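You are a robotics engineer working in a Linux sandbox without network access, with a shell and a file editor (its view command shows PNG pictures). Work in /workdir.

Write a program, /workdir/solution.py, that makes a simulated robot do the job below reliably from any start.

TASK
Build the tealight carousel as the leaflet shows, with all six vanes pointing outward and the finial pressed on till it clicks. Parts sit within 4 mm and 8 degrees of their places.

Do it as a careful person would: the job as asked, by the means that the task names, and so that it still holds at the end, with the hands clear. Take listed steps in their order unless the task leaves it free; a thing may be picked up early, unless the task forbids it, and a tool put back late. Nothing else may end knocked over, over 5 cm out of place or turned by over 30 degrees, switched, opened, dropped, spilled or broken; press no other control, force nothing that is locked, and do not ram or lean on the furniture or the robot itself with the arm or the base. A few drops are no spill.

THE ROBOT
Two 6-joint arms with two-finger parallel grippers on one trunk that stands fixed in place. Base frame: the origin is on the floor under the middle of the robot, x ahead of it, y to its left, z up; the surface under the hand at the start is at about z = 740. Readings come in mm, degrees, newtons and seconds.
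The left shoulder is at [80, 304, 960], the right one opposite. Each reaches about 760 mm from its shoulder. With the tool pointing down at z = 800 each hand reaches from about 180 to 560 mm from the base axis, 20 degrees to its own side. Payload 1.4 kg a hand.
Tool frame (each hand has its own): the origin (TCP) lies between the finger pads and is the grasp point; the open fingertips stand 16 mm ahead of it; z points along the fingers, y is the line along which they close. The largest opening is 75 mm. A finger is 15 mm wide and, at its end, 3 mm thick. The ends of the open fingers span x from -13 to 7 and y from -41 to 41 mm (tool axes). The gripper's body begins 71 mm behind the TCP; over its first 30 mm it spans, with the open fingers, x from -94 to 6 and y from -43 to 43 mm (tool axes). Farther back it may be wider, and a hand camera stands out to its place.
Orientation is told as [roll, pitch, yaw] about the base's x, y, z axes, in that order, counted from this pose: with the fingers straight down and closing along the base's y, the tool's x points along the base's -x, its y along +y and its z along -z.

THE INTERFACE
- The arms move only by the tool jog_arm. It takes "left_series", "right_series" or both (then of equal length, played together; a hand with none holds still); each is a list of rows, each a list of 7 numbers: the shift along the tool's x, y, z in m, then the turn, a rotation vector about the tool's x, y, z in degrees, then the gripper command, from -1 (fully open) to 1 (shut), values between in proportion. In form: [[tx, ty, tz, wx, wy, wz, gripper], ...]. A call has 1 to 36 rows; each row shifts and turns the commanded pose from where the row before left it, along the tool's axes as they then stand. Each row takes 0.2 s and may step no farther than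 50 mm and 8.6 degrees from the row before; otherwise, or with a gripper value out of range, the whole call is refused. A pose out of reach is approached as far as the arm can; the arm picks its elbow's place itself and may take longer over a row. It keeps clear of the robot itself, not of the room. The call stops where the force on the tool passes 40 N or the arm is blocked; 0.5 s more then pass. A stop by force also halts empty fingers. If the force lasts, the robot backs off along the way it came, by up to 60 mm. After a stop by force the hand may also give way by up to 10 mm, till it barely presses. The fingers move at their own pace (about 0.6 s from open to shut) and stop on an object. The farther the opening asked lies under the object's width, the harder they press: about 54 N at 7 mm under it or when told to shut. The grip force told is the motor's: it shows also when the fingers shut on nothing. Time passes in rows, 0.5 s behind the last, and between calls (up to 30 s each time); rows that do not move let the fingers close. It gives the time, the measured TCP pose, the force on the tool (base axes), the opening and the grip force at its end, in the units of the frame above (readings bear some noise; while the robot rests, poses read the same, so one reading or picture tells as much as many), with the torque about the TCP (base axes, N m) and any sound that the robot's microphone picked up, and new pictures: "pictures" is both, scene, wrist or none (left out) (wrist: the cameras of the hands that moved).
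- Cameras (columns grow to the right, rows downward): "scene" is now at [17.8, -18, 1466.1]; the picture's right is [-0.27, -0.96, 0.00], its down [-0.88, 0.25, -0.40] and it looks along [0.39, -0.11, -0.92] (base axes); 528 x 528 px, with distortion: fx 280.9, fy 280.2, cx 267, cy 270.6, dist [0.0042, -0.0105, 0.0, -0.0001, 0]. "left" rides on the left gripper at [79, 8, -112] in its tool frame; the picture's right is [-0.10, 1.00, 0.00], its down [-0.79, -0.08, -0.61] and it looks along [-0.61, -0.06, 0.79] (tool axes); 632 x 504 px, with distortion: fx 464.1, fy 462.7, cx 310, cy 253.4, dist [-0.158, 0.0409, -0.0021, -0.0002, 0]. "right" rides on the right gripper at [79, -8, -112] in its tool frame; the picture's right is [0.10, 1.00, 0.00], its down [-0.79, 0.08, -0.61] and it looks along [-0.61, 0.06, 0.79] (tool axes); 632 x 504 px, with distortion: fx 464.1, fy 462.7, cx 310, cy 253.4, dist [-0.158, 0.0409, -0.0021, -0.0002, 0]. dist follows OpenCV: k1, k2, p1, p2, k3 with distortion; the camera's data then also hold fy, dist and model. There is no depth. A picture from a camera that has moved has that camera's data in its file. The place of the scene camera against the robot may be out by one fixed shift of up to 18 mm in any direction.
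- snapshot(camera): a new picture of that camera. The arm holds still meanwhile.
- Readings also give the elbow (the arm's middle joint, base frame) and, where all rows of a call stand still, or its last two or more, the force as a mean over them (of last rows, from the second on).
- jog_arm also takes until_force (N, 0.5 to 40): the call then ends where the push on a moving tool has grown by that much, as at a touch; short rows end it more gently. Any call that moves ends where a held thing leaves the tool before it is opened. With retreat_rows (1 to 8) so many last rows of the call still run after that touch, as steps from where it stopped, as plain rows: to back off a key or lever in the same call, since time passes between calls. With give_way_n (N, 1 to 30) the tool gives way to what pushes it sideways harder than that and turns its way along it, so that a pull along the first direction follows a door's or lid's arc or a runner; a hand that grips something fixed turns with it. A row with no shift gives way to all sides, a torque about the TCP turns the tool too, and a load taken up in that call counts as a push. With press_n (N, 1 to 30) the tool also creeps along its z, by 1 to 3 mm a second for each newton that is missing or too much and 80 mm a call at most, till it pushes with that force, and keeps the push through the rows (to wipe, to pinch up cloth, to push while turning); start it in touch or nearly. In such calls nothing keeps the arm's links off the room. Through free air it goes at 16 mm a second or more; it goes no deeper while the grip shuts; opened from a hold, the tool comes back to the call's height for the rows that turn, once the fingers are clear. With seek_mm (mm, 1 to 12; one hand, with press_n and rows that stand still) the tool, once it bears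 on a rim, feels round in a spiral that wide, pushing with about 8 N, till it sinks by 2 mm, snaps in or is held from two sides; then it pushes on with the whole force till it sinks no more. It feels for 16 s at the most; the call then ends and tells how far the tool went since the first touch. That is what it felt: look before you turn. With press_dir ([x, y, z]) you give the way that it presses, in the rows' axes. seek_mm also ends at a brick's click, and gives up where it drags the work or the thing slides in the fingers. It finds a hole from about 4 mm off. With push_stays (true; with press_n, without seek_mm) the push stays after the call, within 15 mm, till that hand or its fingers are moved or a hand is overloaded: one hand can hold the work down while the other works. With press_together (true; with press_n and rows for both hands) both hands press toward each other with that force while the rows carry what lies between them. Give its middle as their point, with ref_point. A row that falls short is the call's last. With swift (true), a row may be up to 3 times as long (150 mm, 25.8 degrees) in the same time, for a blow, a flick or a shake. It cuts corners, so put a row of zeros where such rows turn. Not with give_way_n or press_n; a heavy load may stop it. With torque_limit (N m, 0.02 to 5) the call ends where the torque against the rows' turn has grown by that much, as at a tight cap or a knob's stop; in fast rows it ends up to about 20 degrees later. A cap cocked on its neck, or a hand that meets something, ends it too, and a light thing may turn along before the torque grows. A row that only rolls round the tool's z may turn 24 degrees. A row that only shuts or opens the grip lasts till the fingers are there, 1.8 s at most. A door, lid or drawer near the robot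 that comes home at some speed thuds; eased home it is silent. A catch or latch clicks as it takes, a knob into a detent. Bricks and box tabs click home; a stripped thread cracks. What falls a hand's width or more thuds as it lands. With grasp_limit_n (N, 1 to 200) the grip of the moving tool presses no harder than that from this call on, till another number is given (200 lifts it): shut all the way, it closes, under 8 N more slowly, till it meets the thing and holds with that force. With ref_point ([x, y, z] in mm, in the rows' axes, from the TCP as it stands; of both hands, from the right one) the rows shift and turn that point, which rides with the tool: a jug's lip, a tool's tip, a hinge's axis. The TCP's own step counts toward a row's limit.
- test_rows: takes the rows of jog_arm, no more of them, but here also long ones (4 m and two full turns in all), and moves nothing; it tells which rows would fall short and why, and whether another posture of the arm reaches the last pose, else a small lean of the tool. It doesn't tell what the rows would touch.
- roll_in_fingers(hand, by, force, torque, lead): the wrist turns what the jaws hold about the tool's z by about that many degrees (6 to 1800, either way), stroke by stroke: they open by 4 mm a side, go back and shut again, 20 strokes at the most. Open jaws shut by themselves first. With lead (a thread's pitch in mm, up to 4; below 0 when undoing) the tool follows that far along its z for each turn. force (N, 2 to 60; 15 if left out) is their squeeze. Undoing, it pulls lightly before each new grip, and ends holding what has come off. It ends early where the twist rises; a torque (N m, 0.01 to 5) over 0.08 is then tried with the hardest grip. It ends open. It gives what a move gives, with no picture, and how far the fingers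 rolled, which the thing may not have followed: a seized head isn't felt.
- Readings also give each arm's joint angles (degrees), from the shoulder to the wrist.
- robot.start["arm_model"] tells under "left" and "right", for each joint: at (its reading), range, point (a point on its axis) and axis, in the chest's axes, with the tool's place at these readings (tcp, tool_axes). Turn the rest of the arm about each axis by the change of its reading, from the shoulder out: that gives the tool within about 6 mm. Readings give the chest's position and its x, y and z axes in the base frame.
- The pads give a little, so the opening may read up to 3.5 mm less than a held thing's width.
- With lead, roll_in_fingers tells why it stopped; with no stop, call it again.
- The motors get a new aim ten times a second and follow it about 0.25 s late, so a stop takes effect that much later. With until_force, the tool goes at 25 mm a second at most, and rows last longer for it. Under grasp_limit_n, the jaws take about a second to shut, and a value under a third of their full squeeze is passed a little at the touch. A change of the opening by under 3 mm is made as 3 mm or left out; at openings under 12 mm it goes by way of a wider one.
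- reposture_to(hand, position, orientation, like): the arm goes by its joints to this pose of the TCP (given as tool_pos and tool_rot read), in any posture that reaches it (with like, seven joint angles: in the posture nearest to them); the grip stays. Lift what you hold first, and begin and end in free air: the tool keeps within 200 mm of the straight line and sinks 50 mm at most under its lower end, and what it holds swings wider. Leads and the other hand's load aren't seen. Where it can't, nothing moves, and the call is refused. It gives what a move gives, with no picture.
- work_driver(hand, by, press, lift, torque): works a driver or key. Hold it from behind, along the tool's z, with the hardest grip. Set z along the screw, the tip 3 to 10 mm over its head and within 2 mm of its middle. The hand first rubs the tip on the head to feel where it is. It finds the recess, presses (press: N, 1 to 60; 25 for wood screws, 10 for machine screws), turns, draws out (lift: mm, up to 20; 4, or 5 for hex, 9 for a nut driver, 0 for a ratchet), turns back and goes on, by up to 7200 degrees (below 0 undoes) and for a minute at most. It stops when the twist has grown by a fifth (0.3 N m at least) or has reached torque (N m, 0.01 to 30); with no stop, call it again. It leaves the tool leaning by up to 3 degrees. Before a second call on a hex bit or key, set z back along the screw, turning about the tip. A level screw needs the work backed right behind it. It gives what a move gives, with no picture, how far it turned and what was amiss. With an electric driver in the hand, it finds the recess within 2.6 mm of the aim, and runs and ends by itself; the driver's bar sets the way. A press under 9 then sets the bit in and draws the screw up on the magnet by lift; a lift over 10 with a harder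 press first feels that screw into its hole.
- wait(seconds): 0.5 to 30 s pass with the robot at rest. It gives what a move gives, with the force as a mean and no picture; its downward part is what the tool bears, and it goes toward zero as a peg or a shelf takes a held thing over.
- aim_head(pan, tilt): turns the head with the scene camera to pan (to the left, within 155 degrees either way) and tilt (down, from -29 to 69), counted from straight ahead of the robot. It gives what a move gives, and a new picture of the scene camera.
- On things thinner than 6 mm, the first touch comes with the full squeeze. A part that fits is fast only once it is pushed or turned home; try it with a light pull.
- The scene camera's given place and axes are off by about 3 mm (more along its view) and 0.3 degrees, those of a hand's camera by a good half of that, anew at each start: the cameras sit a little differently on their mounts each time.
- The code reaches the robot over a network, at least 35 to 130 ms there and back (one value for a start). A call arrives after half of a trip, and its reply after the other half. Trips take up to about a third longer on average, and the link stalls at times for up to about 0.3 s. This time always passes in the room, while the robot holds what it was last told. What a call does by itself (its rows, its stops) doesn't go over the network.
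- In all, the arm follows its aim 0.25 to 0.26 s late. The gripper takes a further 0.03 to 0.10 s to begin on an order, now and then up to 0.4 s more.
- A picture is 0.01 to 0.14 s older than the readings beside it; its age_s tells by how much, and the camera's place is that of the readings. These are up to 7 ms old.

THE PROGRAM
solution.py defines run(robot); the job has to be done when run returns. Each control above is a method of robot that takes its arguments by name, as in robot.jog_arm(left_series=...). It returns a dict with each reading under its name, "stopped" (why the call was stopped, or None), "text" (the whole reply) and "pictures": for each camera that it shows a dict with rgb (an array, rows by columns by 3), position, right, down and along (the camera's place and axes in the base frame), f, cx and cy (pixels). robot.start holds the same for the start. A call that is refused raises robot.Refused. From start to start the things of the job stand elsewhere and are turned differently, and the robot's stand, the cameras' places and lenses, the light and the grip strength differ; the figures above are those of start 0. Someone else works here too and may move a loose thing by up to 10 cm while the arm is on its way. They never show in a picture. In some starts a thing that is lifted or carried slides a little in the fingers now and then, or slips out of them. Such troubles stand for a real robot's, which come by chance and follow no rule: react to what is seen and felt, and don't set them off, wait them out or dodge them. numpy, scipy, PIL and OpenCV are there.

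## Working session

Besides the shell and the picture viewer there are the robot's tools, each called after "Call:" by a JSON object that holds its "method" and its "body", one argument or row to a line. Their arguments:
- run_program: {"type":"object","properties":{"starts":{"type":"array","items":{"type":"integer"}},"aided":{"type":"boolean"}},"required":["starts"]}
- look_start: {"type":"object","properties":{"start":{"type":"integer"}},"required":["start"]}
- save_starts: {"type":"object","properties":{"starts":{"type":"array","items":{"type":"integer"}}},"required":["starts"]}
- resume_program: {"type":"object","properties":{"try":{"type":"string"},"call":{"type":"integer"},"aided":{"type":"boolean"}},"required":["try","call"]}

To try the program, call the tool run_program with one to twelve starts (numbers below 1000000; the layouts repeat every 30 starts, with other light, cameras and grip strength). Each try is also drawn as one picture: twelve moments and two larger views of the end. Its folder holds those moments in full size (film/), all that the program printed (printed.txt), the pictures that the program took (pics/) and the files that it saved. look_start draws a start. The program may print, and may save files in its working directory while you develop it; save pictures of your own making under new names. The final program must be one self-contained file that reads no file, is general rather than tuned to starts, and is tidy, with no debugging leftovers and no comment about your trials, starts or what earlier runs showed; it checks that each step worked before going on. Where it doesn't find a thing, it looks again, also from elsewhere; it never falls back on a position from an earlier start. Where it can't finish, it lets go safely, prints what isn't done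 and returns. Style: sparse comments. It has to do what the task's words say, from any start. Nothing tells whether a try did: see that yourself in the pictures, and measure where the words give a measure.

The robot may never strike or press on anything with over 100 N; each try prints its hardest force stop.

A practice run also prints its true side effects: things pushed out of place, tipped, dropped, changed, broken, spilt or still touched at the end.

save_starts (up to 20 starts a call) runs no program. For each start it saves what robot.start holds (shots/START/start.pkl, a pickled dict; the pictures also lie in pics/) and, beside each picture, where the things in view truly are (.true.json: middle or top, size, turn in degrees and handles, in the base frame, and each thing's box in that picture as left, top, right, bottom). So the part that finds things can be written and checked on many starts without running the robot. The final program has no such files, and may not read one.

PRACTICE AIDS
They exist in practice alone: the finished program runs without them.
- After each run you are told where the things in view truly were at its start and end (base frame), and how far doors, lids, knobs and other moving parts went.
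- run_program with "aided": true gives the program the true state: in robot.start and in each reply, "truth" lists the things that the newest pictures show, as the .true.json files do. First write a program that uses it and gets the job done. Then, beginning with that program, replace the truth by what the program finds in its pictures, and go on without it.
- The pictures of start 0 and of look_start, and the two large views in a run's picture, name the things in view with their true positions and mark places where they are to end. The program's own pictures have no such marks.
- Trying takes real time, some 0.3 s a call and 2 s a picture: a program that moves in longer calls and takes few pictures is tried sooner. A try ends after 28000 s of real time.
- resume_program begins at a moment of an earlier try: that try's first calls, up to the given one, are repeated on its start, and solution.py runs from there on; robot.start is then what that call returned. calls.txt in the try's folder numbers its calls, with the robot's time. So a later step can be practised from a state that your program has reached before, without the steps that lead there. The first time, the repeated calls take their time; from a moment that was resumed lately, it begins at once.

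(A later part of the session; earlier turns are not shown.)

```bash
cd /workdir && ls -la . src my runs && cat src/kin.py
```

```text
.:
total 68
drwxr-xr-x  8 agent agent  4096 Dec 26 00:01 .
drwxr-xr-x 22 root  root   4096 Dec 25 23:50 ..
drwxr-xr-x  2 agent agent  4096 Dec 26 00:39 my
drwxr-xr-x  2 agent agent  4096 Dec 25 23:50 pics
drwxr-xr-x 19 agent agent  4096 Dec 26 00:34 runs
drwxr-xr-x 32 agent agent  4096 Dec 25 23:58 shots
-rw-r--r--  1 agent agent 34969 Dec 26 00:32 solution.py
drwxr-xr-x  2 agent agent  4096 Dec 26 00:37 src
drwxr-xr-x  3 agent agent  4096 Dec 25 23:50 start0

my:
total 21124
drwxr-xr-x 2 agent agent    4096 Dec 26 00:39 .
drwxr-xr-x 8 agent agent    4096 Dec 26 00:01 ..
-rw-r--r-- 1 agent agent 1803585 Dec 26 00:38 a.png
-rw-r--r-- 1 agent agent 4361622 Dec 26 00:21 b.png
-rwxr-xr-x 1 agent agent     205 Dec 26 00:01 build.sh
-rw-r--r-- 1 agent agent    3119 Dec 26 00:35 colours.py
-rw-r--r-- 1 agent agent    5122 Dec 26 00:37 dev.py
-rw-r--r-- 1 agent agent     742 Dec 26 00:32 exp5.py
-rw-r--r-- 1 agent agent    2814 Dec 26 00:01 explore1.py
-rw-r--r-- 1 agent agent    2052 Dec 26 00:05 explore2.py
-rw-r--r-- 1 agent agent    4331 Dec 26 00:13 explore3.py
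-rw-r--r-- 1 agent agent    1572 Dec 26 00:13 explore4.py
-rw-r--r-- 1 agent agent    1749 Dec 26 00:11 fitbase.py
-rw-r--r-- 1 agent agent    1017 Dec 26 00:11 fitbase2.py
-rw-r--r-- 1 agent agent     416 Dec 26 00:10 fitbase3.py
-rw-r--r-- 1 agent agent     590 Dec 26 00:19 fitcommon.py
-rw-r--r-- 1 agent agent    2033 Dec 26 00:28 fitfinger.py
-rw-r--r-- 1 agent agent    2188 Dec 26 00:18 fitparts.py
-rw-r--r-- 1 agent agent    3621 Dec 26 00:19 fitparts2.py
-rw-r--r-- 1 agent agent    3037 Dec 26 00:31 kin_old.py
-rw-r--r-- 1 agent agent    3371 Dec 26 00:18 models.py
-rw-r--r-- 1 agent agent  334314 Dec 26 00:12 poses004.pkl
-rw-r--r-- 1 agent agent     771 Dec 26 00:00 reach.py
-rw-r--r-- 1 agent agent 1685759 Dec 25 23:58 s0_zoom.png
-rw-r--r-- 1 agent agent     598 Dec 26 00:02 sheet.py
-rw-r--r-- 1 agent agent 2747800 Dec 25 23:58 sheet0.png
-rw-r--r-- 1 agent agent 2729198 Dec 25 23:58 sheet1.png
-rw-r--r-- 1 agent agent 2685059 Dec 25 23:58 sheet2.png
-rw-r--r-- 1 agent agent 2664873 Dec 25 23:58 sheet3.png
-rw-r--r-- 1 agent agent 2495569 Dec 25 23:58 sheet4.png
-rw-r--r-- 1 agent agent    1154 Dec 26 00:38 show_prop.py
-rw-r--r-- 1 agent agent    1107 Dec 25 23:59 tab.py
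-rw-r--r-- 1 agent agent    1386 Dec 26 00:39 test_find.py

runs:
total 76
drwxr-xr-x 19 agent agent 4096 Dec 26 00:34 .
drwxr-xr-x  8 agent agent 4096 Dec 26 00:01 ..
drwxr-xr-x  4 agent agent 4096 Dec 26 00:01 003_start0
drwxr-xr-x  4 agent agent 4096 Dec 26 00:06 004_start0
drwxr-xr-x  4 agent agent 4096 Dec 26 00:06 004_start2
drwxr-xr-x  4 agent agent 4096 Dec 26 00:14 005_start2
drwxr-xr-x  4 agent agent 4096 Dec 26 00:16 006_start2
drwxr-xr-x  4 agent agent 4096 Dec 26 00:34 007_start30
drwxr-xr-x  4 agent agent 4096 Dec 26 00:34 007_start31
drwxr-xr-x  4 agent agent 4096 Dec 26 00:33 007_start34
drwxr-xr-x  4 agent agent 4096 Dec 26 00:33 007_start35
drwxr-xr-x  4 agent agent 4096 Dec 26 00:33 007_start39
drwxr-xr-x  4 agent agent 4096 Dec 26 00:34 007_start42
drwxr-xr-x  4 agent agent 4096 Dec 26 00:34 007_start43
drwxr-xr-x  4 agent agent 4096 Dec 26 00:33 007_start49
drwxr-xr-x  4 agent agent 4096 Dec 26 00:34 007_start50
drwxr-xr-x  4 agent agent 4096 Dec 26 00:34 007_start52
drwxr-xr-x  4 agent agent 4096 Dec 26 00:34 007_start54
drwxr-xr-x  4 agent agent 4096 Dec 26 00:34 007_start58

src:
total 64
drwxr-xr-x 2 agent agent  4096 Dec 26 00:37 .
drwxr-xr-x 8 agent agent  4096 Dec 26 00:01 ..
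-rw-r--r-- 1 agent agent  5782 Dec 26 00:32 arm.py
-rw-r--r-- 1 agent agent  9141 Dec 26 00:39 bench.py
-rw-r--r-- 1 agent agent  4767 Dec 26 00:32 kin.py
-rw-r--r-- 1 agent agent  7175 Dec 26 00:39 shapes.py
-rw-r--r-- 1 agent agent 20417 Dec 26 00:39 vision.py
"""Builds the tealight carousel: finds the parts with the hand cameras, then fits them together by sight and touch."""
import math

import cv2
import numpy as np
from scipy.spatial import ConvexHull, cKDTree
from scipy.spatial.transform import Rotation

DOWN = np.diag([-1.0, 1.0, -1.0])


def unit(v):
    v = np.asarray(v, float)
    return v / max(np.linalg.norm(v), 1e-12)


def rot(vec):
    return cv2.Rodrigues(np.asarray(vec, float))[0]


def rotvec(R):
    return Rotation.from_matrix(R).as_rotvec()


def rx(deg):
    return rot([math.radians(deg), 0, 0])


def ry(deg):
    return rot([0, math.radians(deg), 0])


def rz(deg):
    return rot([0, 0, math.radians(deg)])


def pose(R=None, p=(0, 0, 0)):
    T = np.eye(4)
    if R is not None:
        T[:3, :3] = R
    T[:3, 3] = p
    return T


def shift(x=0.0, y=0.0, z=0.0):
    return pose(None, (x, y, z))


def spin(deg):
    return pose(rz(deg))


def inv(T):
    return pose(T[:3, :3].T, -T[:3, :3].T @ T[:3, 3])


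def apply(T, pts):
    return np.asarray(pts, float) @ T[:3, :3].T + T[:3, 3]


def twist(T):
    return np.r_[T[:3, 3], rotvec(T[:3, :3])]


def nudged(T, delta):
    return T @ pose(rot(delta[3:]), delta[:3])


def heading(T):
    return math.degrees(math.atan2(T[1, 0] - T[0, 1], T[0, 0] + T[1, 1]))


def tilt(T):
    return math.degrees(math.acos(np.clip(T[2, 2], -1, 1)))


def wrap(deg, period=360):
    return (deg + period / 2) % period - period / 2


def read_pose(reply, side):
    roll, pitch, yaw = reply[side + "_tool_rot"]
    return pose(rz(yaw) @ ry(pitch) @ rx(roll) @ DOWN, reply[side + "_tool_pos"])


class Chain:
    """Kinematics of one arm in the base frame, for many postures at once; degrees, signed as on the right arm."""

    JOINTS = [0, 1, 3, 4, 5, 6]

    def __init__(self, start, side):
        model = start["arm_model"][side]
        at = np.array(model["at"], float)[self.JOINTS]
        points = np.array(model["point"], float)[self.JOINTS] + start["chest position"]
        self.low, self.high = np.array(model["range"], float)[self.JOINTS].T
        self.low[0], self.high[0] = -100, 100
        self.home = read_pose(start, side)
        self.foot = points[0]
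        roll_axis = unit(model["axis"][6])
        wrist = points[5] + roll_axis * ((points[4] - points[5]) @ roll_axis)
        self.wrist = (wrist - start["chest position"] - model["tcp"]) @ np.array(model["tool_axes"], float).T * [1, 0, 1]
        flat = (np.vstack([points[:4], wrist]) - self.foot) @ rz(at[0] * model["axis"][0][2])
        # The links as complex numbers (out + i up) in the arm's plane, with all joints at zero.
        self.links = np.diff(flat[:, 0] + 1j * flat[:, 2]) * np.exp(1j * np.radians(np.cumsum(np.r_[0, at[1:4]])))

    def frames(self, q):
        """Tool poses, and the places of shoulder, elbow and both wrist joints."""
        q = np.atleast_2d(q)
        pitch = np.cumsum(np.c_[np.zeros(len(q)), q[:, 1:4]], axis=1)
        flat = np.cumsum(self.links * np.exp(-1j * np.radians(pitch)), axis=1)
        swing = np.radians(q[:, :1])
        points = self.foot + np.stack([flat.real * np.cos(swing), flat.real * np.sin(swing), flat.imag], -1)
        hand = Rotation.from_euler("YXZ", np.c_[pitch[:, 3] - 180, 90 - q[:, 4], -q[:, 5]], degrees=True)
        T = np.tile(np.eye(4), (len(q), 1, 1))
        T[:, :3, :3] = (Rotation.from_rotvec(swing * [0, 0, 1]) * hand).as_matrix() @ DOWN
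        T[:, :3, 3] = points[:, 3] - T[:, :3, :3] @ self.wrist
        return T, points

    def fk(self, q):
        T = self.frames(q)[0]
        return T[0] if np.ndim(q) == 1 else T

    def ik(self, goal):
        T = np.reshape(goal, (-1, 4, 4))
        wrist = T[:, :3, :3] @ self.wrist + T[:, :3, 3] - self.foot
        swing = np.arctan2(wrist[:, 1], wrist[:, 0])
        hand = Rotation.from_rotvec(-swing[:, None] * [0, 0, 1]) * Rotation.from_matrix(T[:, :3, :3] @ DOWN)
        pitch, yaw, roll = hand.as_euler("YXZ").T
        offset, upper, lower, last = self.links
        span = np.hypot(wrist[:, 0], wrist[:, 1]) + 1j * wrist[:, 2] - offset + last * np.exp(-1j * pitch)
        bend = np.arccos(np.clip((np.abs(span) ** 2 - abs(upper) ** 2 - abs(lower) ** 2) / (2 * abs(upper * lower)), -1, 1))
        elbow = bend + np.angle(lower / upper)
        shoulder = np.angle((upper + lower * np.exp(-1j * elbow)) / span)
        q = np.degrees(np.c_[swing, shoulder, elbow, pitch + np.pi - shoulder - elbow, np.pi / 2 - yaw, -roll])
        return q[0] if np.ndim(goal) == 2 else q

    def margin(self, q):
        """Degrees left to the nearest joint stop; a stretched or folded elbow counts as one."""
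        low, high = self.low + [0, 0, 25, 0, 20, 0], self.high - [0, 0, 30, 0, 20, 0]
        return np.minimum(q - low, high - q).min(-1)
```

```bash
cd /workdir && cat src/vision.py
```

```text
# Cues: how the colour changes towards the inside of an outline.
PLAIN, LIGHTER, DARKER, REDDER = (0, 0, 0), (1, 1, 1), (-1, -1, -1), (1, -1, 0)
# Paints: log red/green, log blue/green and log green against the mat, as mean and width.
MAT, WHITE, RED, WALNUT, BEECH, BRASS, FIR = range(7)
PAINTS = [((0, 0, -0.05), (0.04, 0.045, 0.4)), ((0.13, 0.07, 0.52), (0.06, 0.12, 0.22)),
          ((0.92, -0.05, -0.75), (0.17, 0.12, 0.45)), ((0.42, -0.11, -0.65), (0.08, 0.07, 0.4)),
          ((0.37, -0.26, 0.02), (0.07, 0.09, 0.27)), ((0.48, -0.8, -0.5), (0.14, 0.25, 0.6)),
          ((-0.19, -0.28, -0.4), (0.07, 0.07, 0.3))]


class Shape:
    """Sharp edges, turned flanks and convex solids of a part, in its own frame."""

    def __init__(self, step=1.5):
        self.step = step
        self.marks = np.zeros((0, 9))
        self.flanks = np.zeros((0, 8))
        self.balls = np.zeros((0, 4))
        self.solids, self.corners, self.paints = [], [], []

    def mark(self, pts, tangents, cue):
        rows = np.c_[pts, np.broadcast_to(tangents, pts.shape), np.broadcast_to(cue, pts.shape)]
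        self.marks = np.vstack([self.marks, rows])

    def line(self, a, b, cue=PLAIN):
        a, b = np.asarray(a, float), np.asarray(b, float)
        n = max(1, int(np.linalg.norm(b - a) / self.step) - 1)
        self.mark(a + np.outer(np.arange(1, n + 1) / (n + 1), b - a), unit(b - a), cue)

    def outline(self, pts, cue=PLAIN):
        for a, b in zip(pts, np.roll(pts, -1, axis=0)):
            self.line(a, b, cue)

    def circle(self, r, z, at=(0, 0), cue=PLAIN):
        n = max(16, int(2 * math.pi * r / self.step))
        a = np.arange(n) * 2 * math.pi / n
        self.mark(np.c_[at[0] + r * np.cos(a), at[1] + r * np.sin(a), np.full(n, z)], np.c_[-np.sin(a), np.cos(a), 0 * a], cue)

    def solid(self, pts, paint=None):
        pts = np.asarray(pts, float)
        self.solids.append(np.unique(np.round(ConvexHull(pts).equations, 4), axis=0))
        self.corners.append(pts)
        self.paints.append(paint)
        self.balls = np.vstack([self.balls, np.r_[pts.mean(0), np.linalg.norm(pts - pts.mean(0), axis=1).max()]])

    def prism(self, low, high, paint=None, edges="low high side"):
        self.solid(np.vstack([low, high]), paint)
        if "low" in edges:
            self.outline(low)
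        if "high" in edges:
            self.outline(high)
        if "side" in edges:
            for a, b in zip(low, high):
                self.line(a, b)

    def box(self, xs, ys, zs, paint=None, edges="low high side", turn=0):
        self.prism(rectangle(xs, ys, zs[0], turn), rectangle(xs, ys, zs[1], turn), paint, edges)

    def turned(self, profile, paint=None, rims=(), at=(0, 0), cue=PLAIN, flanks=True):
        """A body of revolution from (radius, height) pairs; rims lists the corners that show as circles."""
        a = np.arange(14) * math.pi / 7
        for (r0, z0), (r1, z1) in zip(profile, profile[1:]):
            if z1 - z0 < 0.01:
                continue
            self.solid([(at[0] + r * math.cos(t), at[1] + r * math.sin(t), z) for r, z in ((r0, z0), (r1, z1)) for t in a], paint)
            if flanks:
                n = max(1, int((z1 - z0) / self.step))
                t = (np.arange(n) + 0.5) / n
                rows = np.c_[np.tile(at, (n, 1)), z0 + t * (z1 - z0), r0 + t * (r1 - r0), np.tile([(r1 - r0) / (z1 - z0), *cue], (n, 1))]
                self.flanks = np.vstack([self.flanks, rows])
        for k in rims:
            self.circle(*profile[k], at)

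    def edges(self, eye):
        """Rows of point, direction and cue for the edges as seen from the eye."""
        x, y, z, r, slope = self.flanks[:, :5].T
        dx, dy = eye[0] - x, eye[1] - y
        c = (r + slope * (eye[2] - z)) / np.maximum(np.hypot(dx, dy), 1e-6)
        rows = [self.marks]
        for sign in (-1, 1):
            a = np.arctan2(dy, dx) + sign * np.arccos(np.clip(c, -1, 1))
            tangents = sign * np.c_[slope * np.cos(a), slope * np.sin(a), np.ones(len(a))]
            rows.append(np.c_[x + r * np.cos(a), y + r * np.sin(a), z, tangents, self.flanks[:, 5:]][np.abs(c) < 0.97])
        return np.vstack(rows)

    def distances(self, pts):
        """Roughly how far the points lie outside each solid."""
        return np.array([(pts @ planes[:, :3].T + planes[:, 3]).max(1) for planes in self.solids])

    def skin(self, spacing=4.0):
        """Points spread over the solids' surfaces."""
        pts = []
        for corners in self.corners:
            for a, b, c in corners[ConvexHull(corners).simplices]:
                n = int(max(np.linalg.norm([b - a, c - b, a - c], axis=1)) / spacing) + 1
                u, v = np.nonzero(np.tri(n + 1)[::-1])
                pts.append(a + np.outer(u / n, b - a) + np.outer(v / n, c - a))
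        pts = np.vstack(pts)
        return pts[np.unique(np.round(pts / spacing), axis=0, return_index=True)[1]]

    def hides(self, eye, pts, swell=-0.12):
        """Which of the points lie behind this shape's solids."""
        hidden = np.zeros(len(pts), bool)
        rays = pts - eye
        towards = self.balls[:, :3] - eye
        along = towards @ rays.T / np.linalg.norm(rays, axis=1)
        close = (towards ** 2).sum(1)[:, None] - along ** 2 < (self.balls[:, 3:] + max(swell, 0)) ** 2
        for k in np.nonzero(close.any(1))[0]:
            planes, near = self.solids[k], np.nonzero(close[k])[0]
            gap = planes[:, :3] @ eye + planes[:, 3] - swell
            rate = rays[near] @ planes[:, :3].T
            t = -gap / np.where(np.abs(rate) < 1e-9, 1e-9, rate)
            enter = np.where(rate < 0, t, 0).max(1)
            leave = np.where(rate >= 0, t, 1).min(1)
            hidden[near[np.maximum(enter, 0) < np.minimum(leave, 1)]] = True
        return hidden


def rectangle(xs, ys, z, turn=0):
    return np.array([(xs[0], ys[0], z), (xs[1], ys[0], z), (xs[1], ys[1], z), (xs[0], ys[1], z)], float) @ rz(turn).T


class Picture:
    """A camera picture with its lens, its colour gradients and its paints."""

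    def __init__(self, data):
        self.rgb = np.asarray(data["rgb"])
        self.height, self.width = self.rgb.shape[:2]
        self.focal = np.array([data["f"], data.get("fy", data["f"])], float)
        self.centre = np.array([data["cx"], data["cy"]], float)
        self.dist = np.zeros(5) if data.get("dist") is None else np.asarray(data["dist"], float)
        u, _, vt = np.linalg.svd(np.array([data["right"], data["down"], data["along"]], float).T)
        self.read = pose(u @ vt, data["position"])
        self.soft = cv2.GaussianBlur(self.rgb.astype(np.float32), (0, 0), 0.7)
        self.gradients = self.paints = None

    def project(self, pts):
        """Pixels of points in the camera frame, and which of them fall in the picture."""
        depth = np.maximum(pts[..., 2], 1.0)
        x, y = pts[..., 0] / depth, pts[..., 1] / depth
        r2 = x * x + y * y
        k1, k2, p1, p2, k3 = self.dist
        k = 1 + r2 * (k1 + r2 * (k2 + r2 * k3))
        uv = np.stack([x * k + 2 * p1 * x * y + p2 * (r2 + 2 * x * x), y * k + 2 * p2 * x * y + p1 * (r2 + 2 * y * y)], -1)
        uv = uv * self.focal + self.centre
        inside = (uv[..., 0] > 3) & (uv[..., 0] < self.width - 4) & (uv[..., 1] > 3) & (uv[..., 1] < self.height - 4)
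        return uv, inside & (pts[..., 2] > 20) & (r2 < 2.2)

    def rays(self, uv):
        K = np.array([[self.focal[0], 0, self.centre[0]], [0, self.focal[1], self.centre[1]], [0, 0, 1]])
        xy = cv2.undistortPointsIter(np.asarray(uv, float).reshape(-1, 1, 2), K, self.dist, None, None, (3, 20, 1e-6))
        return np.c_[xy.reshape(-1, 2), np.ones(len(xy))]

    def paint_shares(self):
        """How likely each pixel shows each paint, judged against the mat's colour."""
        if self.paints is None:
            red, green, blue = np.log(self.soft + 8).transpose(2, 0, 1)
            tones = np.dstack([red - green, blue - green, green])
            greenish = (np.abs(green - (red + blue) / 2 - 0.135) < 0.06) & (np.abs(red - blue - 0.09) < 0.26)
            tones -= np.median(tones[greenish], axis=0) if greenish.mean() > 0.02 else [-0.1, -0.14, np.median(green)]
            likely = np.array([np.exp(-0.5 * (((tones - mean) / width) ** 2).sum(-1)) for mean, width in np.float32(PAINTS)])
            self.paints = likely / (likely.sum(0) + 0.003)
        return self.paints

    def silhouette(self, T, shape, paint=None):
        """The pixels that a shape, or its solids of one paint, cover; T takes it into the camera frame."""
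        mask = np.zeros((self.height, self.width), np.uint8)
        for corners, own in zip(shape.corners, shape.paints):
            pts = apply(T, corners)
            if paint in (None, own) and pts[:, 2].min() > 5:
                pts[:, :2] = np.clip(pts[:, :2], -1.1 * pts[:, 2:], 1.1 * pts[:, 2:])
                cv2.fillConvexPoly(mask, cv2.convexHull(np.int32(self.project(pts)[0].round())), 1)
        return mask

    def edge_strength(self, uv, normals, cues):
        """How much more the colour changes across than along the given edges, from 0 to 1."""
        if self.gradients is None:
            tone = cv2.GaussianBlur(np.log(self.soft + 25), (0, 0), 0.7)
            self.gradients = cv2.Sobel(tone, -1, 1, 0, scale=1 / 8), cv2.Sobel(tone, -1, 0, 1, scale=1 / 8)
        uv = uv.astype(np.float32)
        gx, gy = (cv2.remap(g, uv[..., 0], uv[..., 1], cv2.INTER_LINEAR) for g in self.gradients)
        nx, ny = (normals[:, k, None].astype(np.float32) for k in (0, 1))
        across, along = gx * nx + gy * ny, gx * ny - gy * nx
        net = np.maximum(np.sqrt((across ** 2).sum(-1)) - 1.5 * np.sqrt((along ** 2).sum(-1)) - 0.004, 0)
        return net / (net + 0.03) * ((across * cues.astype(np.float32)).sum(-1) >= 0)

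    def find_edges(self, uv, normals, cues, reach):
        """Offset along the normal to the likeliest edge at each point, and its weight."""
        half = int(math.ceil(reach)) + 2
        steps = np.arange(-half, half + 0.1, 0.5)
        tangents = normals[:, ::-1] * [1, -1]
        profile = 0
        for side in (-1.5, 0, 1.5):
            grid = ((uv + side * tangents)[:, None] + steps[None, :, None] * normals[:, None]).astype(np.float32)
            profile = profile + cv2.remap(self.soft, grid[..., 0], grid[..., 1], cv2.INTER_CUBIC, borderMode=cv2.BORDER_REPLICATE) / 3
        change = profile[:, 2:] - profile[:, :-2]
        slope = np.linalg.norm(change, axis=2)
        ratio = (change / (profile[:, 1:-1] + 25))[:, 1:-1]
        contrast = np.linalg.norm(ratio, axis=2) * ((ratio * cues[:, None]).sum(2) >= 0)
        a, b, c = slope[:, :-2], slope[:, 1:-1], slope[:, 2:]
        offset = steps[2:-2] + 0.25 * (a - c) / np.minimum(a - 2 * b + c, -1e-6) * ((b > a) & (b >= c))
        weight = np.clip((contrast - 0.012) / (contrast + 0.03), 0, 1) * ((b > a) & (b >= c) & (b > 2.2) & (np.abs(offset) <= reach))
        best = np.argmax(weight * np.exp(-(offset / (0.9 * reach)) ** 2), axis=1)
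        rows = np.arange(len(uv))
        return offset[rows, best], weight[rows, best]


class Fit:
    """Poses of hands and parts, adjusted together until their edges match the pictures."""

    def __init__(self):
        self.poses, self.free, self.shapes, self.blockers = {}, [], {}, []
        self.views, self.ties, self.scores, self.evidence = [], [], {}, {}

    def add(self, name, T, shape=None, spread=None, parent=None, rest=None):
        """A body; with spread (mm x3, degrees x3, its own axes) it may move that far from its rest against its parent."""
        self.poses[name] = T.copy()
        if shape is not None:
            self.shapes[name] = shape
        if spread is not None:
            if rest is None:
                rest = T if parent is None else inv(self.poses[parent]) @ T
            self.free.append(name)
            self.tie(name, parent, rest, spread)

    def tie(self, name, parent, rest, spread):
        self.ties.append((name, parent, inv(rest), 1 / np.r_[spread[:3], np.radians(spread[3:])]))

    def block(self, name, shape, swell=1.0):
        self.blockers.append((name, shape, swell))

    def view(self, picture, carrier, mount):
        self.views.append((picture, carrier, mount))

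    def camera(self, view):
        return self.poses[view[1]] @ view[2]

    def samples(self, view, name, spacing=3.0):
        """The visible edge points of a body, thinned out to an even spacing in the picture."""
        eye, T = self.camera(view)[:3, 3], self.poses[name]
        marks = self.shapes[name].edges(apply(inv(T), eye))
        uv, normals, ok = self.imaged(view, name, marks)
        keep = np.nonzero(ok)[0]
        for other, shape, swell in [(n, s, -0.12 if n == name else 0.3) for n, s in self.shapes.items()] + self.blockers:
            if len(keep) and (other != name or swell < 0):
                back = inv(self.poses[other])
                keep = keep[~shape.hides(apply(back, eye), apply(back @ T, marks[keep, :3]), swell)]
        cells = np.floor(uv[keep] / spacing) @ [2, 4000] + (np.abs(normals[keep, 0]) > 0.7)
        return marks[keep[np.unique(cells, return_index=True)[1]]]

    def imaged(self, view, name, marks):
        T = inv(self.camera(view)) @ self.poses[name]
        uv, ok = view[0].project(apply(T, marks[:, :3]))
        along = view[0].project(apply(T, marks[:, :3] + 0.1 * marks[:, 3:6]))[0] - uv
        size = np.linalg.norm(along, axis=1)
        return uv, along[:, ::-1] * [1, -1] / np.maximum(size, 1e-9)[:, None], ok & (size > 0.02)

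    def indexed(self):
        return {name: 6 * k for k, name in enumerate(self.free)}

    def prior(self):
        index = self.indexed()
        H, g = np.zeros((6 * len(index),) * 2), np.zeros(6 * len(index))
        for tie in self.ties:
            miss, J = self.tie_rows(tie, index)
            H += J.T @ J
            g += J.T @ miss
        return H, g

    def step(self, delta):
        for name, k in self.indexed().items():
            self.poses[name] = nudged(self.poses[name], delta[k:k + 6])

    def search(self, names=None, views=None):
        """Coarse match: patches of edges vote over their shifts, and the poses that suit them best are taken."""
        index = self.indexed()
        H, g = self.prior()
        for (number, name), (Hb, gb) in self.evidence.items():
            if names is not None and name not in names:
                H = H + Hb
        cover = np.linalg.inv(H)
        patches = []
        for view in self.views if views is None else views:
            for name in self.shapes if names is None else names:
                marks = self.samples(view, name, 4.0) if name in self.shapes else []
                if len(marks) < 8:
                    continue
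                marks = marks[::1 + len(marks) // 320]
                uv, normals, _ = self.imaged(view, name, marks)
                size = np.clip(np.ptp(uv, axis=0).max() / 3.5, 30, 80)
                cells = np.floor((uv - uv.min(0)) / size) @ [1, 100]
                for cell in np.unique(cells):
                    own = cells == cell
                    middle = np.tile(marks[own].mean(0), (2, 1))
                    J = self.edge_rows(view, name, middle, np.zeros((2, 2)), np.eye(2), index)[1]
                    reach = int(np.clip(2.8 * np.sqrt(np.diag(J @ cover @ J.T).max()), 4, 48))
                    span = np.arange(-reach, reach + 1.0)
                    shifts = np.stack(np.meshgrid(span, span), -1).reshape(-1, 1, 2)
                    votes = view[0].edge_strength(uv[own] + shifts, normals[own], marks[own, 6:]).sum(1)
                    patches.append((J, reach, votes.reshape(len(span), -1).astype(np.float32)))
        if not patches:
            return self
        root = np.linalg.cholesky(cover)
        axes = root @ np.linalg.svd(np.vstack([p[0] for p in patches]) @ root, full_matrices=False)[2].T[:, :18]
        random = np.random.default_rng(0)
        best = np.zeros((1, axes.shape[1]))
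        gain = np.sqrt(np.mean([np.sum((J @ axes) ** 2, axis=0) for J, _, _ in patches], axis=0))
        for blur in (None, 4, 3, 2, 2, 1, 1, 0, 0):
            jitter = 1.0 if blur is None else np.minimum((blur + 0.8) / np.maximum(gain, 1e-6), 0.5)
            count = 6000 if blur is None else 1800
            tries = np.vstack([best, best[random.integers(len(best), size=count)] + jitter * random.normal(size=(count, len(gain)))])
            score = -0.25 * (tries ** 2).sum(1)
            for J, reach, votes in patches:
                if blur != 0:
                    width = 4 if blur is None else blur
                    votes = cv2.GaussianBlur(cv2.dilate(votes, np.ones((width + 1 | 1,) * 2, np.uint8)), (0, 0), 0.5 * width)
                at = (tries @ (J @ axes).T + reach).astype(np.float32)
                score += cv2.remap(votes, at[None, :, 0], at[None, :, 1], cv2.INTER_LINEAR)[0]
            best = tries[np.argsort(-score)[:200 if blur is None or blur > 2 else 60]]
        self.step(axes @ best[0])
        return self

    def solve(self, reaches=(3, 2.5, 2, 1.5), names=None):
        """Fine match of the named bodies' edges, each within so many pixels."""
        index = self.indexed()
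        for turn, reach in enumerate(reaches):
            if turn % 2 == 0:
                sets = [(k, name, self.samples(view, name)) for k, view in enumerate(self.views)
                        for name in self.shapes if names is None or name in names]
                sets = [s for s in sets if len(s[2]) > 3]
            found = []
            for k, name, marks in sets:
                uv, normals, _ = self.imaged(self.views[k], name, marks)
                offset, weight = self.views[k][0].find_edges(uv, normals, marks[:, 6:], reach)
                found.append((uv + offset[:, None] * normals, normals, weight))
            for _ in range(2):
                H, g = self.prior()
                self.scores, self.evidence = {}, {}
                for (k, name, marks), (goal, normals, weight) in zip(sets, found):
                    miss, J = self.edge_rows(self.views[k], name, marks, goal, normals, index)
                    w = weight / (1 + (miss / (0.4 * reach)) ** 2) ** 2 / max(1.0, 0.4 * reach) ** 2
                    self.evidence[k, name] = J.T @ (J * w[:, None]), J.T @ (miss * w)
                    H += self.evidence[k, name][0]
                    g += self.evidence[k, name][1]
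                    self.scores[k, name] = int(np.sum((np.abs(miss) < 0.8) & (weight > 0.25))), len(miss)
                self.step(np.linalg.solve(H, g))
        self.cover = np.linalg.inv(H)
        return self

    def edge_rows(self, view, name, marks, goal, normals, index):
        picture, carrier, mount = view
        T = inv(self.camera(view)) @ self.poses[name]
        seen = apply(T, marks[:, :3])
        uv = picture.project(seen)[0]
        grad = np.stack([((picture.project(seen + 0.01 * e)[0] - uv) * normals).sum(1) * 100 for e in np.eye(3)], 1)
        J = np.zeros((len(marks), 6 * len(index)))
        if name in index:
            own = grad @ T[:3, :3]
            J[:, index[name]:index[name] + 6] += np.c_[own, np.cross(marks[:, :3], own)]
        if carrier in index:
            own = grad @ mount[:3, :3].T
            J[:, index[carrier]:index[carrier] + 6] -= np.c_[own, np.cross(apply(mount, seen), own)]
        return ((goal - uv) * normals).sum(1), J

    def tie_rows(self, tie, index):
        name, parent, back, weight = tie
        relative = self.poses[name] if parent is None else inv(self.poses[parent]) @ self.poses[name]
        error = back @ relative
        J = np.zeros((6, 6 * len(index)))
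        own = np.eye(6)
        own[:3, :3] = error[:3, :3]
        if name in index:
            J[:, index[name]:index[name] + 6] = own
        if parent in index:
            J[:, index[parent]:index[parent] + 6] = -own @ adjoint(inv(relative))
        return -twist(error) * weight, J * weight[:, None]

    def match(self, name, view=None):
        """The share of a body's visible edge points that were found, and their number."""
        hits, count = np.sum([(0, 0)] + [s for (k, n), s in self.scores.items() if n == name and view in (None, k)], axis=0)
        return hits / max(count, 1), count


def adjoint(T):
    R, (x, y, z) = T[:3, :3], T[:3, 3]
    return np.block([[R, np.array([[0, -z, y], [z, 0, -x], [-y, x, 0]]) @ R], [np.zeros((3, 3)), R]])
```

```bash
cd /workdir && cat src/shapes.py src/arm.py
```

```text
SLAB, RING_TOP = 22.0, 28.2
RINGS = [(x, y) for x in (66, -66) for y in (-56, 56)]
POST_SPAN, POST_LENGTH, TENON = 80.0, 168.0, 14.0
SHOULDER, PIN_TOP = 193.0, 238.0
HUB_HEIGHT, SOCKET_RADIUS, SOCKET_TOP = 36.0, 36.0, 16.0


def base_shape():
    s = Shape(2.0)
    s.box((-95, 95), (-100, 100), (0, SLAB), WALNUT, "high side")
    for at in RINGS:
        s.circle(19.5, RING_TOP, at, DARKER)
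        s.circle(22.5, RING_TOP, at, LIGHTER)
        for k in range(12):
            bar = rectangle((19.9, 21.7), (-5.6, 5.6), 0, 30 * k) + [*at, 0]
            s.prism(bar + [0, 0, SLAB], bar + [0, 0, RING_TOP - 0.3], BRASS, "")
    s.circle(3.25, SLAB, cue=DARKER)
    for y in (-POST_SPAN, POST_SPAN):
        s.circle(4.2, SLAB, (0, y), DARKER)
    return s


def tealight_shape():
    s = Shape(1.0)
    s.turned([(19, 0), (19, 13)], rims=(0,))
    s.turned([(19, 13), (19, 16)], WHITE, flanks=False)
    s.circle(18.7, 16, cue=LIGHTER)
    return s


def turntable_shape():
    s = Shape()
    s.turned([(2, 0), (3, 1.5), (3, 21.8)])
    s.turned([(46, 21.8), (46, 27)], WHITE, (0, 1))
    s.turned([(4.4, 27), (4.4, SHOULDER)], BEECH, (1,))
    s.turned([(2.85, SHOULDER), (2.85, PIN_TOP - 2), (1.85, PIN_TOP)], BRASS, (2,))
    for k in range(3):
        at = (rz(120 * k) @ [30, 0, 0])[:2]
        s.turned([(11.7, 33.7), (6.3, 47)], FIR, (0,), at)
        s.turned([(9.6, 47), (4, 62)], FIR, at=at)
        s.turned([(6.3, 62), (0.2, 78.4)], FIR, at=at)
    return s


def post_shape():
    s = Shape(1.0)
    body = [(8, TENON), (8, 29.5), (5.65, 34), (7.2, 40), (5.8, 46), (6.5, 58), (7.4, 71), (7.6, 84)]
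    s.turned(body + [(r, POST_LENGTH - z) for r, z in body[-2::-1]], RED, (0, 14), cue=REDDER)
    tenon = [(3, 0), (4, 1.5), (4, TENON)]
    s.turned(tenon, rims=(0,))
    s.turned([(r, POST_LENGTH - z) for r, z in tenon[::-1]], rims=(2,))
    return s


def beam_shape():
    s = Shape(2.0)
    s.box((-13, 13), (-96, 96), (0, 12), WALNUT)
    s.circle(5.2, 12, cue=DARKER)
    for y in (-POST_SPAN, POST_SPAN):
        s.circle(4.3, 12, (0, y), DARKER)
    return s


def hub_shape():
    s = Shape(1.0)
    s.turned([(11, 0), (11, HUB_HEIGHT)], WALNUT, (1,))
    s.circle(3.1, HUB_HEIGHT, cue=DARKER)
    for turn in range(0, 360, 60):
        s.box((SOCKET_RADIUS - 9, SOCKET_RADIUS + 9), (-9, 9), (0, SOCKET_TOP), WALNUT, turn=turn)
        s.outline(rectangle((SOCKET_RADIUS - 4.2, SOCKET_RADIUS + 4.2), (-4.2, 4.2), SOCKET_TOP, turn), DARKER)
        s.box((8, SOCKET_RADIUS - 8), (-5, 5), (2, 12.5), WALNUT, "high", turn)
    return s


def vane_shape():
    s = Shape(1.0)
    s.box((-6.6, 6.6), (-6.5, 6.5), (0, 18.2), BEECH)
    s.box((-4, 4), (-4, 4), (-12.5, 0), edges="side")
    s.prism(rectangle((-3, 3), (-3, 3), -14), rectangle((-4, 4), (-4, 4), -12.5), edges="low")
    half = [(5, 4.4), (66.1, 25.75), (75.85, 17.05)]
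    rim = [(u, -w) for u, w in half] + [(79, 0)] + half[::-1]
    blade = pose(ry(0.6) @ rx(28.3), (0, 0, 10.7))
    s.prism(*[apply(blade, [(u, w, z) for u, w in rim]) for z in (-1.3, 1.3)], BEECH, "low high")
    return s


def finial_shape():
    s = Shape(0.8)
    s.turned([(8.7, 0), (8.7, 12), (10, 16.4), (8, 23), (0.3, 31.5)], RED, (0,), cue=REDDER)
    return s


def hand_shape(opening, side):
    """Fingers and gripper body in the tool frame, with the edges that the hand's own camera sees."""
    s = Shape(1.0)
    levels = [(16.2, 6.6, -5, 2.3), (1.2, 7.4, -18.3, 4.1), (-12.3, 8.1, -26.8, 5.8), (-46.8, 10, -48.6, 18), (-63.9, 10.9, -59.5, 18.5)]
    for sign in (-1, 1):
        slices = np.array([[(x, sign * (opening / 2 + y), z) for x, y in ((front, 0), (back, 0), (back, thick), (front, thick))]
                           for z, back, front, thick in levels])
        s.solid(np.vstack(slices[:3]))
        s.solid(np.vstack(slices[2:]))
        for a, b in (((0, 0), (0, 1)), ((0, 0), (1, 0)), ((1, 0), (2, 0)), ((0, 2), (2, 2)), ((2, 2), (3, 2))):
            s.line(slices[a], slices[b])
        if (sign > 0) == (side == "right"):
            s.line(slices[4, 1], slices[4, 2])
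        else:
            s.line((10, sign * (opening / 2 - 23), -65.5), (10, sign * (opening / 2 - 2), -65.5))
    s.box((-94, 10), (-opening / 2 - 22, opening / 2 + 22), (-76, -65.6), edges="")
    s.box((-94, 8), (-45, 45), (-100, -71), edges="")
    s.box((-79, -9), (-35, 35), (-200, -100), edges="")
    return s


def hand_balls(opening):
    """Balls (centre, radius) that fill the hand and its camera."""
    balls = [(79, 0, -112, 30), (45, 0, -118, 12), (15, 0, -125, 14), (-44, 0, -125, 40)]
    for z, thick in ((14, 2.5), (9, 3.2), (3, 4), (-4, 5), (-12, 6), (-22, 9.5), (-34, 14), (-48, 18)):
        back, front = 7 - thick / 2, thick / 2 - 7 + 0.68 * (z - 16)
        for x in np.linspace(front, back, int((back - front) / (thick + 2)) + 2):
            balls += [(x, sign * (opening + thick) / 2, z, thick / 2 + 0.5) for sign in (-1, 1)]
    wide = max(35, opening / 2 + 10)
    balls += [(x, y, -77, 13) for x in np.linspace(-84, 0, 7) for y in np.linspace(-wide, wide, 7)]
    return np.array(balls, float)


def holder_shape(top, bottom, radius=None):
    s = Shape()
    if radius:
        s.turned([(radius, bottom), (radius, top)], flanks=False)
    else:
        s.box((-12, 12), (-12, 12), (bottom, top), edges="")
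    return s


class Kind:
    """A sort of part: its shape, its symmetry about the upright, and how it stands before it is picked up."""

    def __init__(self, name, shape, paints, count, period, lift=0.0, holder=None, droop=0.0, sway=0.3):
        self.name, self.shape, self.count, self.period = name, shape, count, period
        self.holder, self.sway = holder, sway
        self.standing = pose(ry(droop), (0, 0, lift))
        self.skin = shape.skin()
        self.paint = paints[0]
        self.probes = {paint: self.paint_probes(paint) for paint in paints}

    def paint_probes(self, paint, count=70):
        """Points just inside the solids of one paint, and points beside them."""
        random = np.random.default_rng(0)
        own = np.array([p == paint for p in self.shape.paints])
        near = self.skin[np.abs(self.shape.distances(self.skin)[own].min(0)) < 0.5]
        pts = near[random.integers(len(near), size=3000)]
        inside, beside = pts + random.normal(0, 1, pts.shape), pts + random.normal(0, 6, pts.shape)
        aside = cKDTree(near[:, :2]).query(beside[:, :2])[0]
        return inside[self.shape.distances(inside)[own].min(0) < -0.5][:count], beside[(aside > 4) & (aside < 10)][:count]


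BASE = Kind("base", base_shape(), [WALNUT, BRASS], 1, 180, sway=0.1)
TURNTABLE = Kind("turntable", turntable_shape(), [WHITE, FIR], 1, 120, 3, holder_shape(14, -3, 14), sway=1.2)
HUB = Kind("hub", hub_shape(), [WALNUT], 1, 60)
BEAM = Kind("beam", beam_shape(), [WALNUT], 1, 180, 10)
POST = Kind("post", post_shape(), [RED], 2, 0, 3, holder_shape(14, -3, 14), sway=1.0)
TEALIGHT = Kind("tealight", tealight_shape(), [WHITE], 4, 0)
VANE = Kind("vane", vane_shape(), [BEECH], 6, 360, 18, holder_shape(0, -18), droop=2.6, sway=0.8)
FINIAL = Kind("finial", finial_shape(), [RED], 1, 0)
KINDS = [BASE, TURNTABLE, HUB, BEAM, POST, TEALIGHT, VANE, FINIAL]
# How far the command has to lead each joint, rising and falling, before the joint follows.
LEAD_UP = np.array([0.42, 1.15, 0.62, 0.9, 0.7, 0.85])
LEAD_DOWN = np.array([0.42, 1.6, 1.1, 0.9, 0.7, 0.85])
# Millimetres that a degree of each joint is worth at the hand.
LEVER = np.array([7.0, 7.0, 6.0, 4.5, 4.0, 3.0])
WIDE_OPEN = 75.0


def lead(way):
    return (LEAD_UP - LEAD_DOWN) / 2 + way * (LEAD_UP + LEAD_DOWN) / 2


class Arm:
    """One arm: its readings, the command that it trails, and how far off its camera has found the readings."""

    def __init__(self, robot, side):
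        self.robot, self.side = robot, side
        self.chain = Chain(robot.start, side)
        self.aim = self.chain.ik(self.chain.home)
        self.grip = -1.0
        self.held = None
        self.error, self.seen_at = np.eye(4), None
        self.take(robot.start)
        self.calibrate(Picture(robot.start["pictures"][side]))

    def take(self, reply):
        self.reply = reply
        self.read = read_pose(reply, self.side)
        self.q = self.chain.ik(self.read)
        self.opening = float(reply[self.side + "_opening"])
        self.force = np.array(reply[self.side + "_wrist_force"], float)

    def calibrate(self, picture):
        """Places the camera on the hand by the outline of the fingers."""
        self.mount = inv(self.read) @ picture.read
        fit = Fit()
        fit.add("hand", np.eye(4), hand_shape(self.opening, self.side))
        fit.shapes["hand"].balls = np.zeros((0, 4))
        fit.add("camera", self.mount, spread=(1.6, 1.6, 1.6, 0.17, 0.17, 0.17))
        fit.view(picture, "camera", np.eye(4))
        self.calibrated = fit.search().solve().match("hand")[0] > 0.65
        if self.calibrated:
            self.mount = fit.poses["camera"]

    @property
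    def pose(self):
        return self.read @ self.error

    def doubt(self):
        moved = 100 if self.seen_at is None else np.abs(self.q - self.seen_at).max()
        return [min(0.6 + 0.15 * moved, 5)] * 3 + [min(0.2 + 0.05 * moved, 3 if self.seen_at is None else 1.6)] * 3

    def joints_for(self, T):
        return self.chain.ik(T @ inv(self.error))

    def balls(self, q, opening=None, load=None):
        """Centres and radii of balls that fill forearm, hand and load, for each posture."""
        T, joints = self.chain.frames(q)
        T = T @ self.error
        own = hand_balls(self.opening if opening is None else opening)
        if load is not None:
            own = np.vstack([own, np.c_[load, np.ones(len(load))]])
        along = np.linspace(0, 1, 6)[:, None]
        links = np.concatenate([joints[:, 1:2] + along * (joints[:, 2:3] - joints[:, 1:2]), joints[:, 3:]], 1)
        centres = own[:, :3] @ T[:, :3, :3].transpose(0, 2, 1) + T[:, None, :3, 3]
        return np.concatenate([links, centres], 1), np.r_[np.full(7, 46.0), own[:, 3]]

    def send(self, aims, still=1, **options):
        """Commands a series of postures, one to a row."""
        rows = []
        for aim in aims:
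            step = twist(inv(self.chain.fk(self.aim)) @ self.chain.fk(aim))
            count = int(max(np.linalg.norm(step[:3]) / 44, np.linalg.norm(step[3:]) / 0.135)) + 1
            stations = self.chain.fk(np.linspace(self.aim, aim, count + 1))
            steps = [twist(inv(a) @ b) for a, b in zip(stations, stations[1:])]
            rows += [[*(s[:3] / 1000), *np.degrees(s[3:])] for s in steps]
            self.aim = np.array(aim)
        rows = [[float(v) for v in row] + [self.grip] for row in rows + [[0] * 6] * still]
        for first in range(0, len(rows), 36):
            self.take(self.robot.jog_arm(**{self.side + "_series": rows[first:first + 36]}, **options))
            if self.reply["stopped"]:
                self.aim = self.q.copy()
                return False
        return True

    def follow(self, path, pace=30.0, free=True, **options):
        """Moves along a path of postures at so many mm a row, leading each joint by its friction."""
        path = np.vstack([self.q, path])
        aims, way = [], np.zeros(6)
        for a, b in zip(path, path[1:]):
            length = np.linalg.norm((b - a) * LEVER)
            turned = np.clip((b - a) / 0.3, -1, 1)
            if not aims:
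                aims.append(a + lead(0.7 * turned))
            way = turned
            count = int(length / pace + (1 if length < 2 * pace else 2))
            share = np.arange(1, count + 1) / count
            share = share if count < 4 else share - 0.1 * np.sin(2 * np.pi * share)
            aims += [a + s * (b - a) + lead(way) for s in share]
        done = self.send(aims, **options)
        if done and free:
            self.resync(way * (np.abs(path[-1] - path[-2]) > 0.8))
        return done

    def resync(self, way):
        """Corrects the tracked command by where the joints have come to rest in free air."""
        ahead = self.aim - self.q
        ahead += 0.6 * np.abs(way) * (lead(way) - ahead)
        self.aim = self.q + np.clip(ahead, -LEAD_DOWN - 0.15, LEAD_UP + 0.15)

    def line(self, T, pace=12.0, **options):
        """Moves the hand straight to a pose."""
        start = self.pose
        step = np.r_[T[:3, 3] - start[:3, 3], rotvec(start[:3, :3].T @ T[:3, :3])]
        count = int(np.linalg.norm(step[:3]) / (2 * pace)) + 1
        poses = [pose(start[:3, :3] @ rot(s * step[3:]), start[:3, 3] + s * step[:3]) for s in np.arange(1, count + 1) / count]
        return self.follow(self.joints_for(np.array(poses)), pace, **options)

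    def fingers(self, opening, **options):
        self.grip = float(np.clip(1 - 2 * opening / WIDE_OPEN, -1, 1))
        self.send([], still=2, **options)

    def picture(self):
        reply = self.robot.snapshot(camera=self.side)
        return Picture(reply["pictures"][self.side])
```

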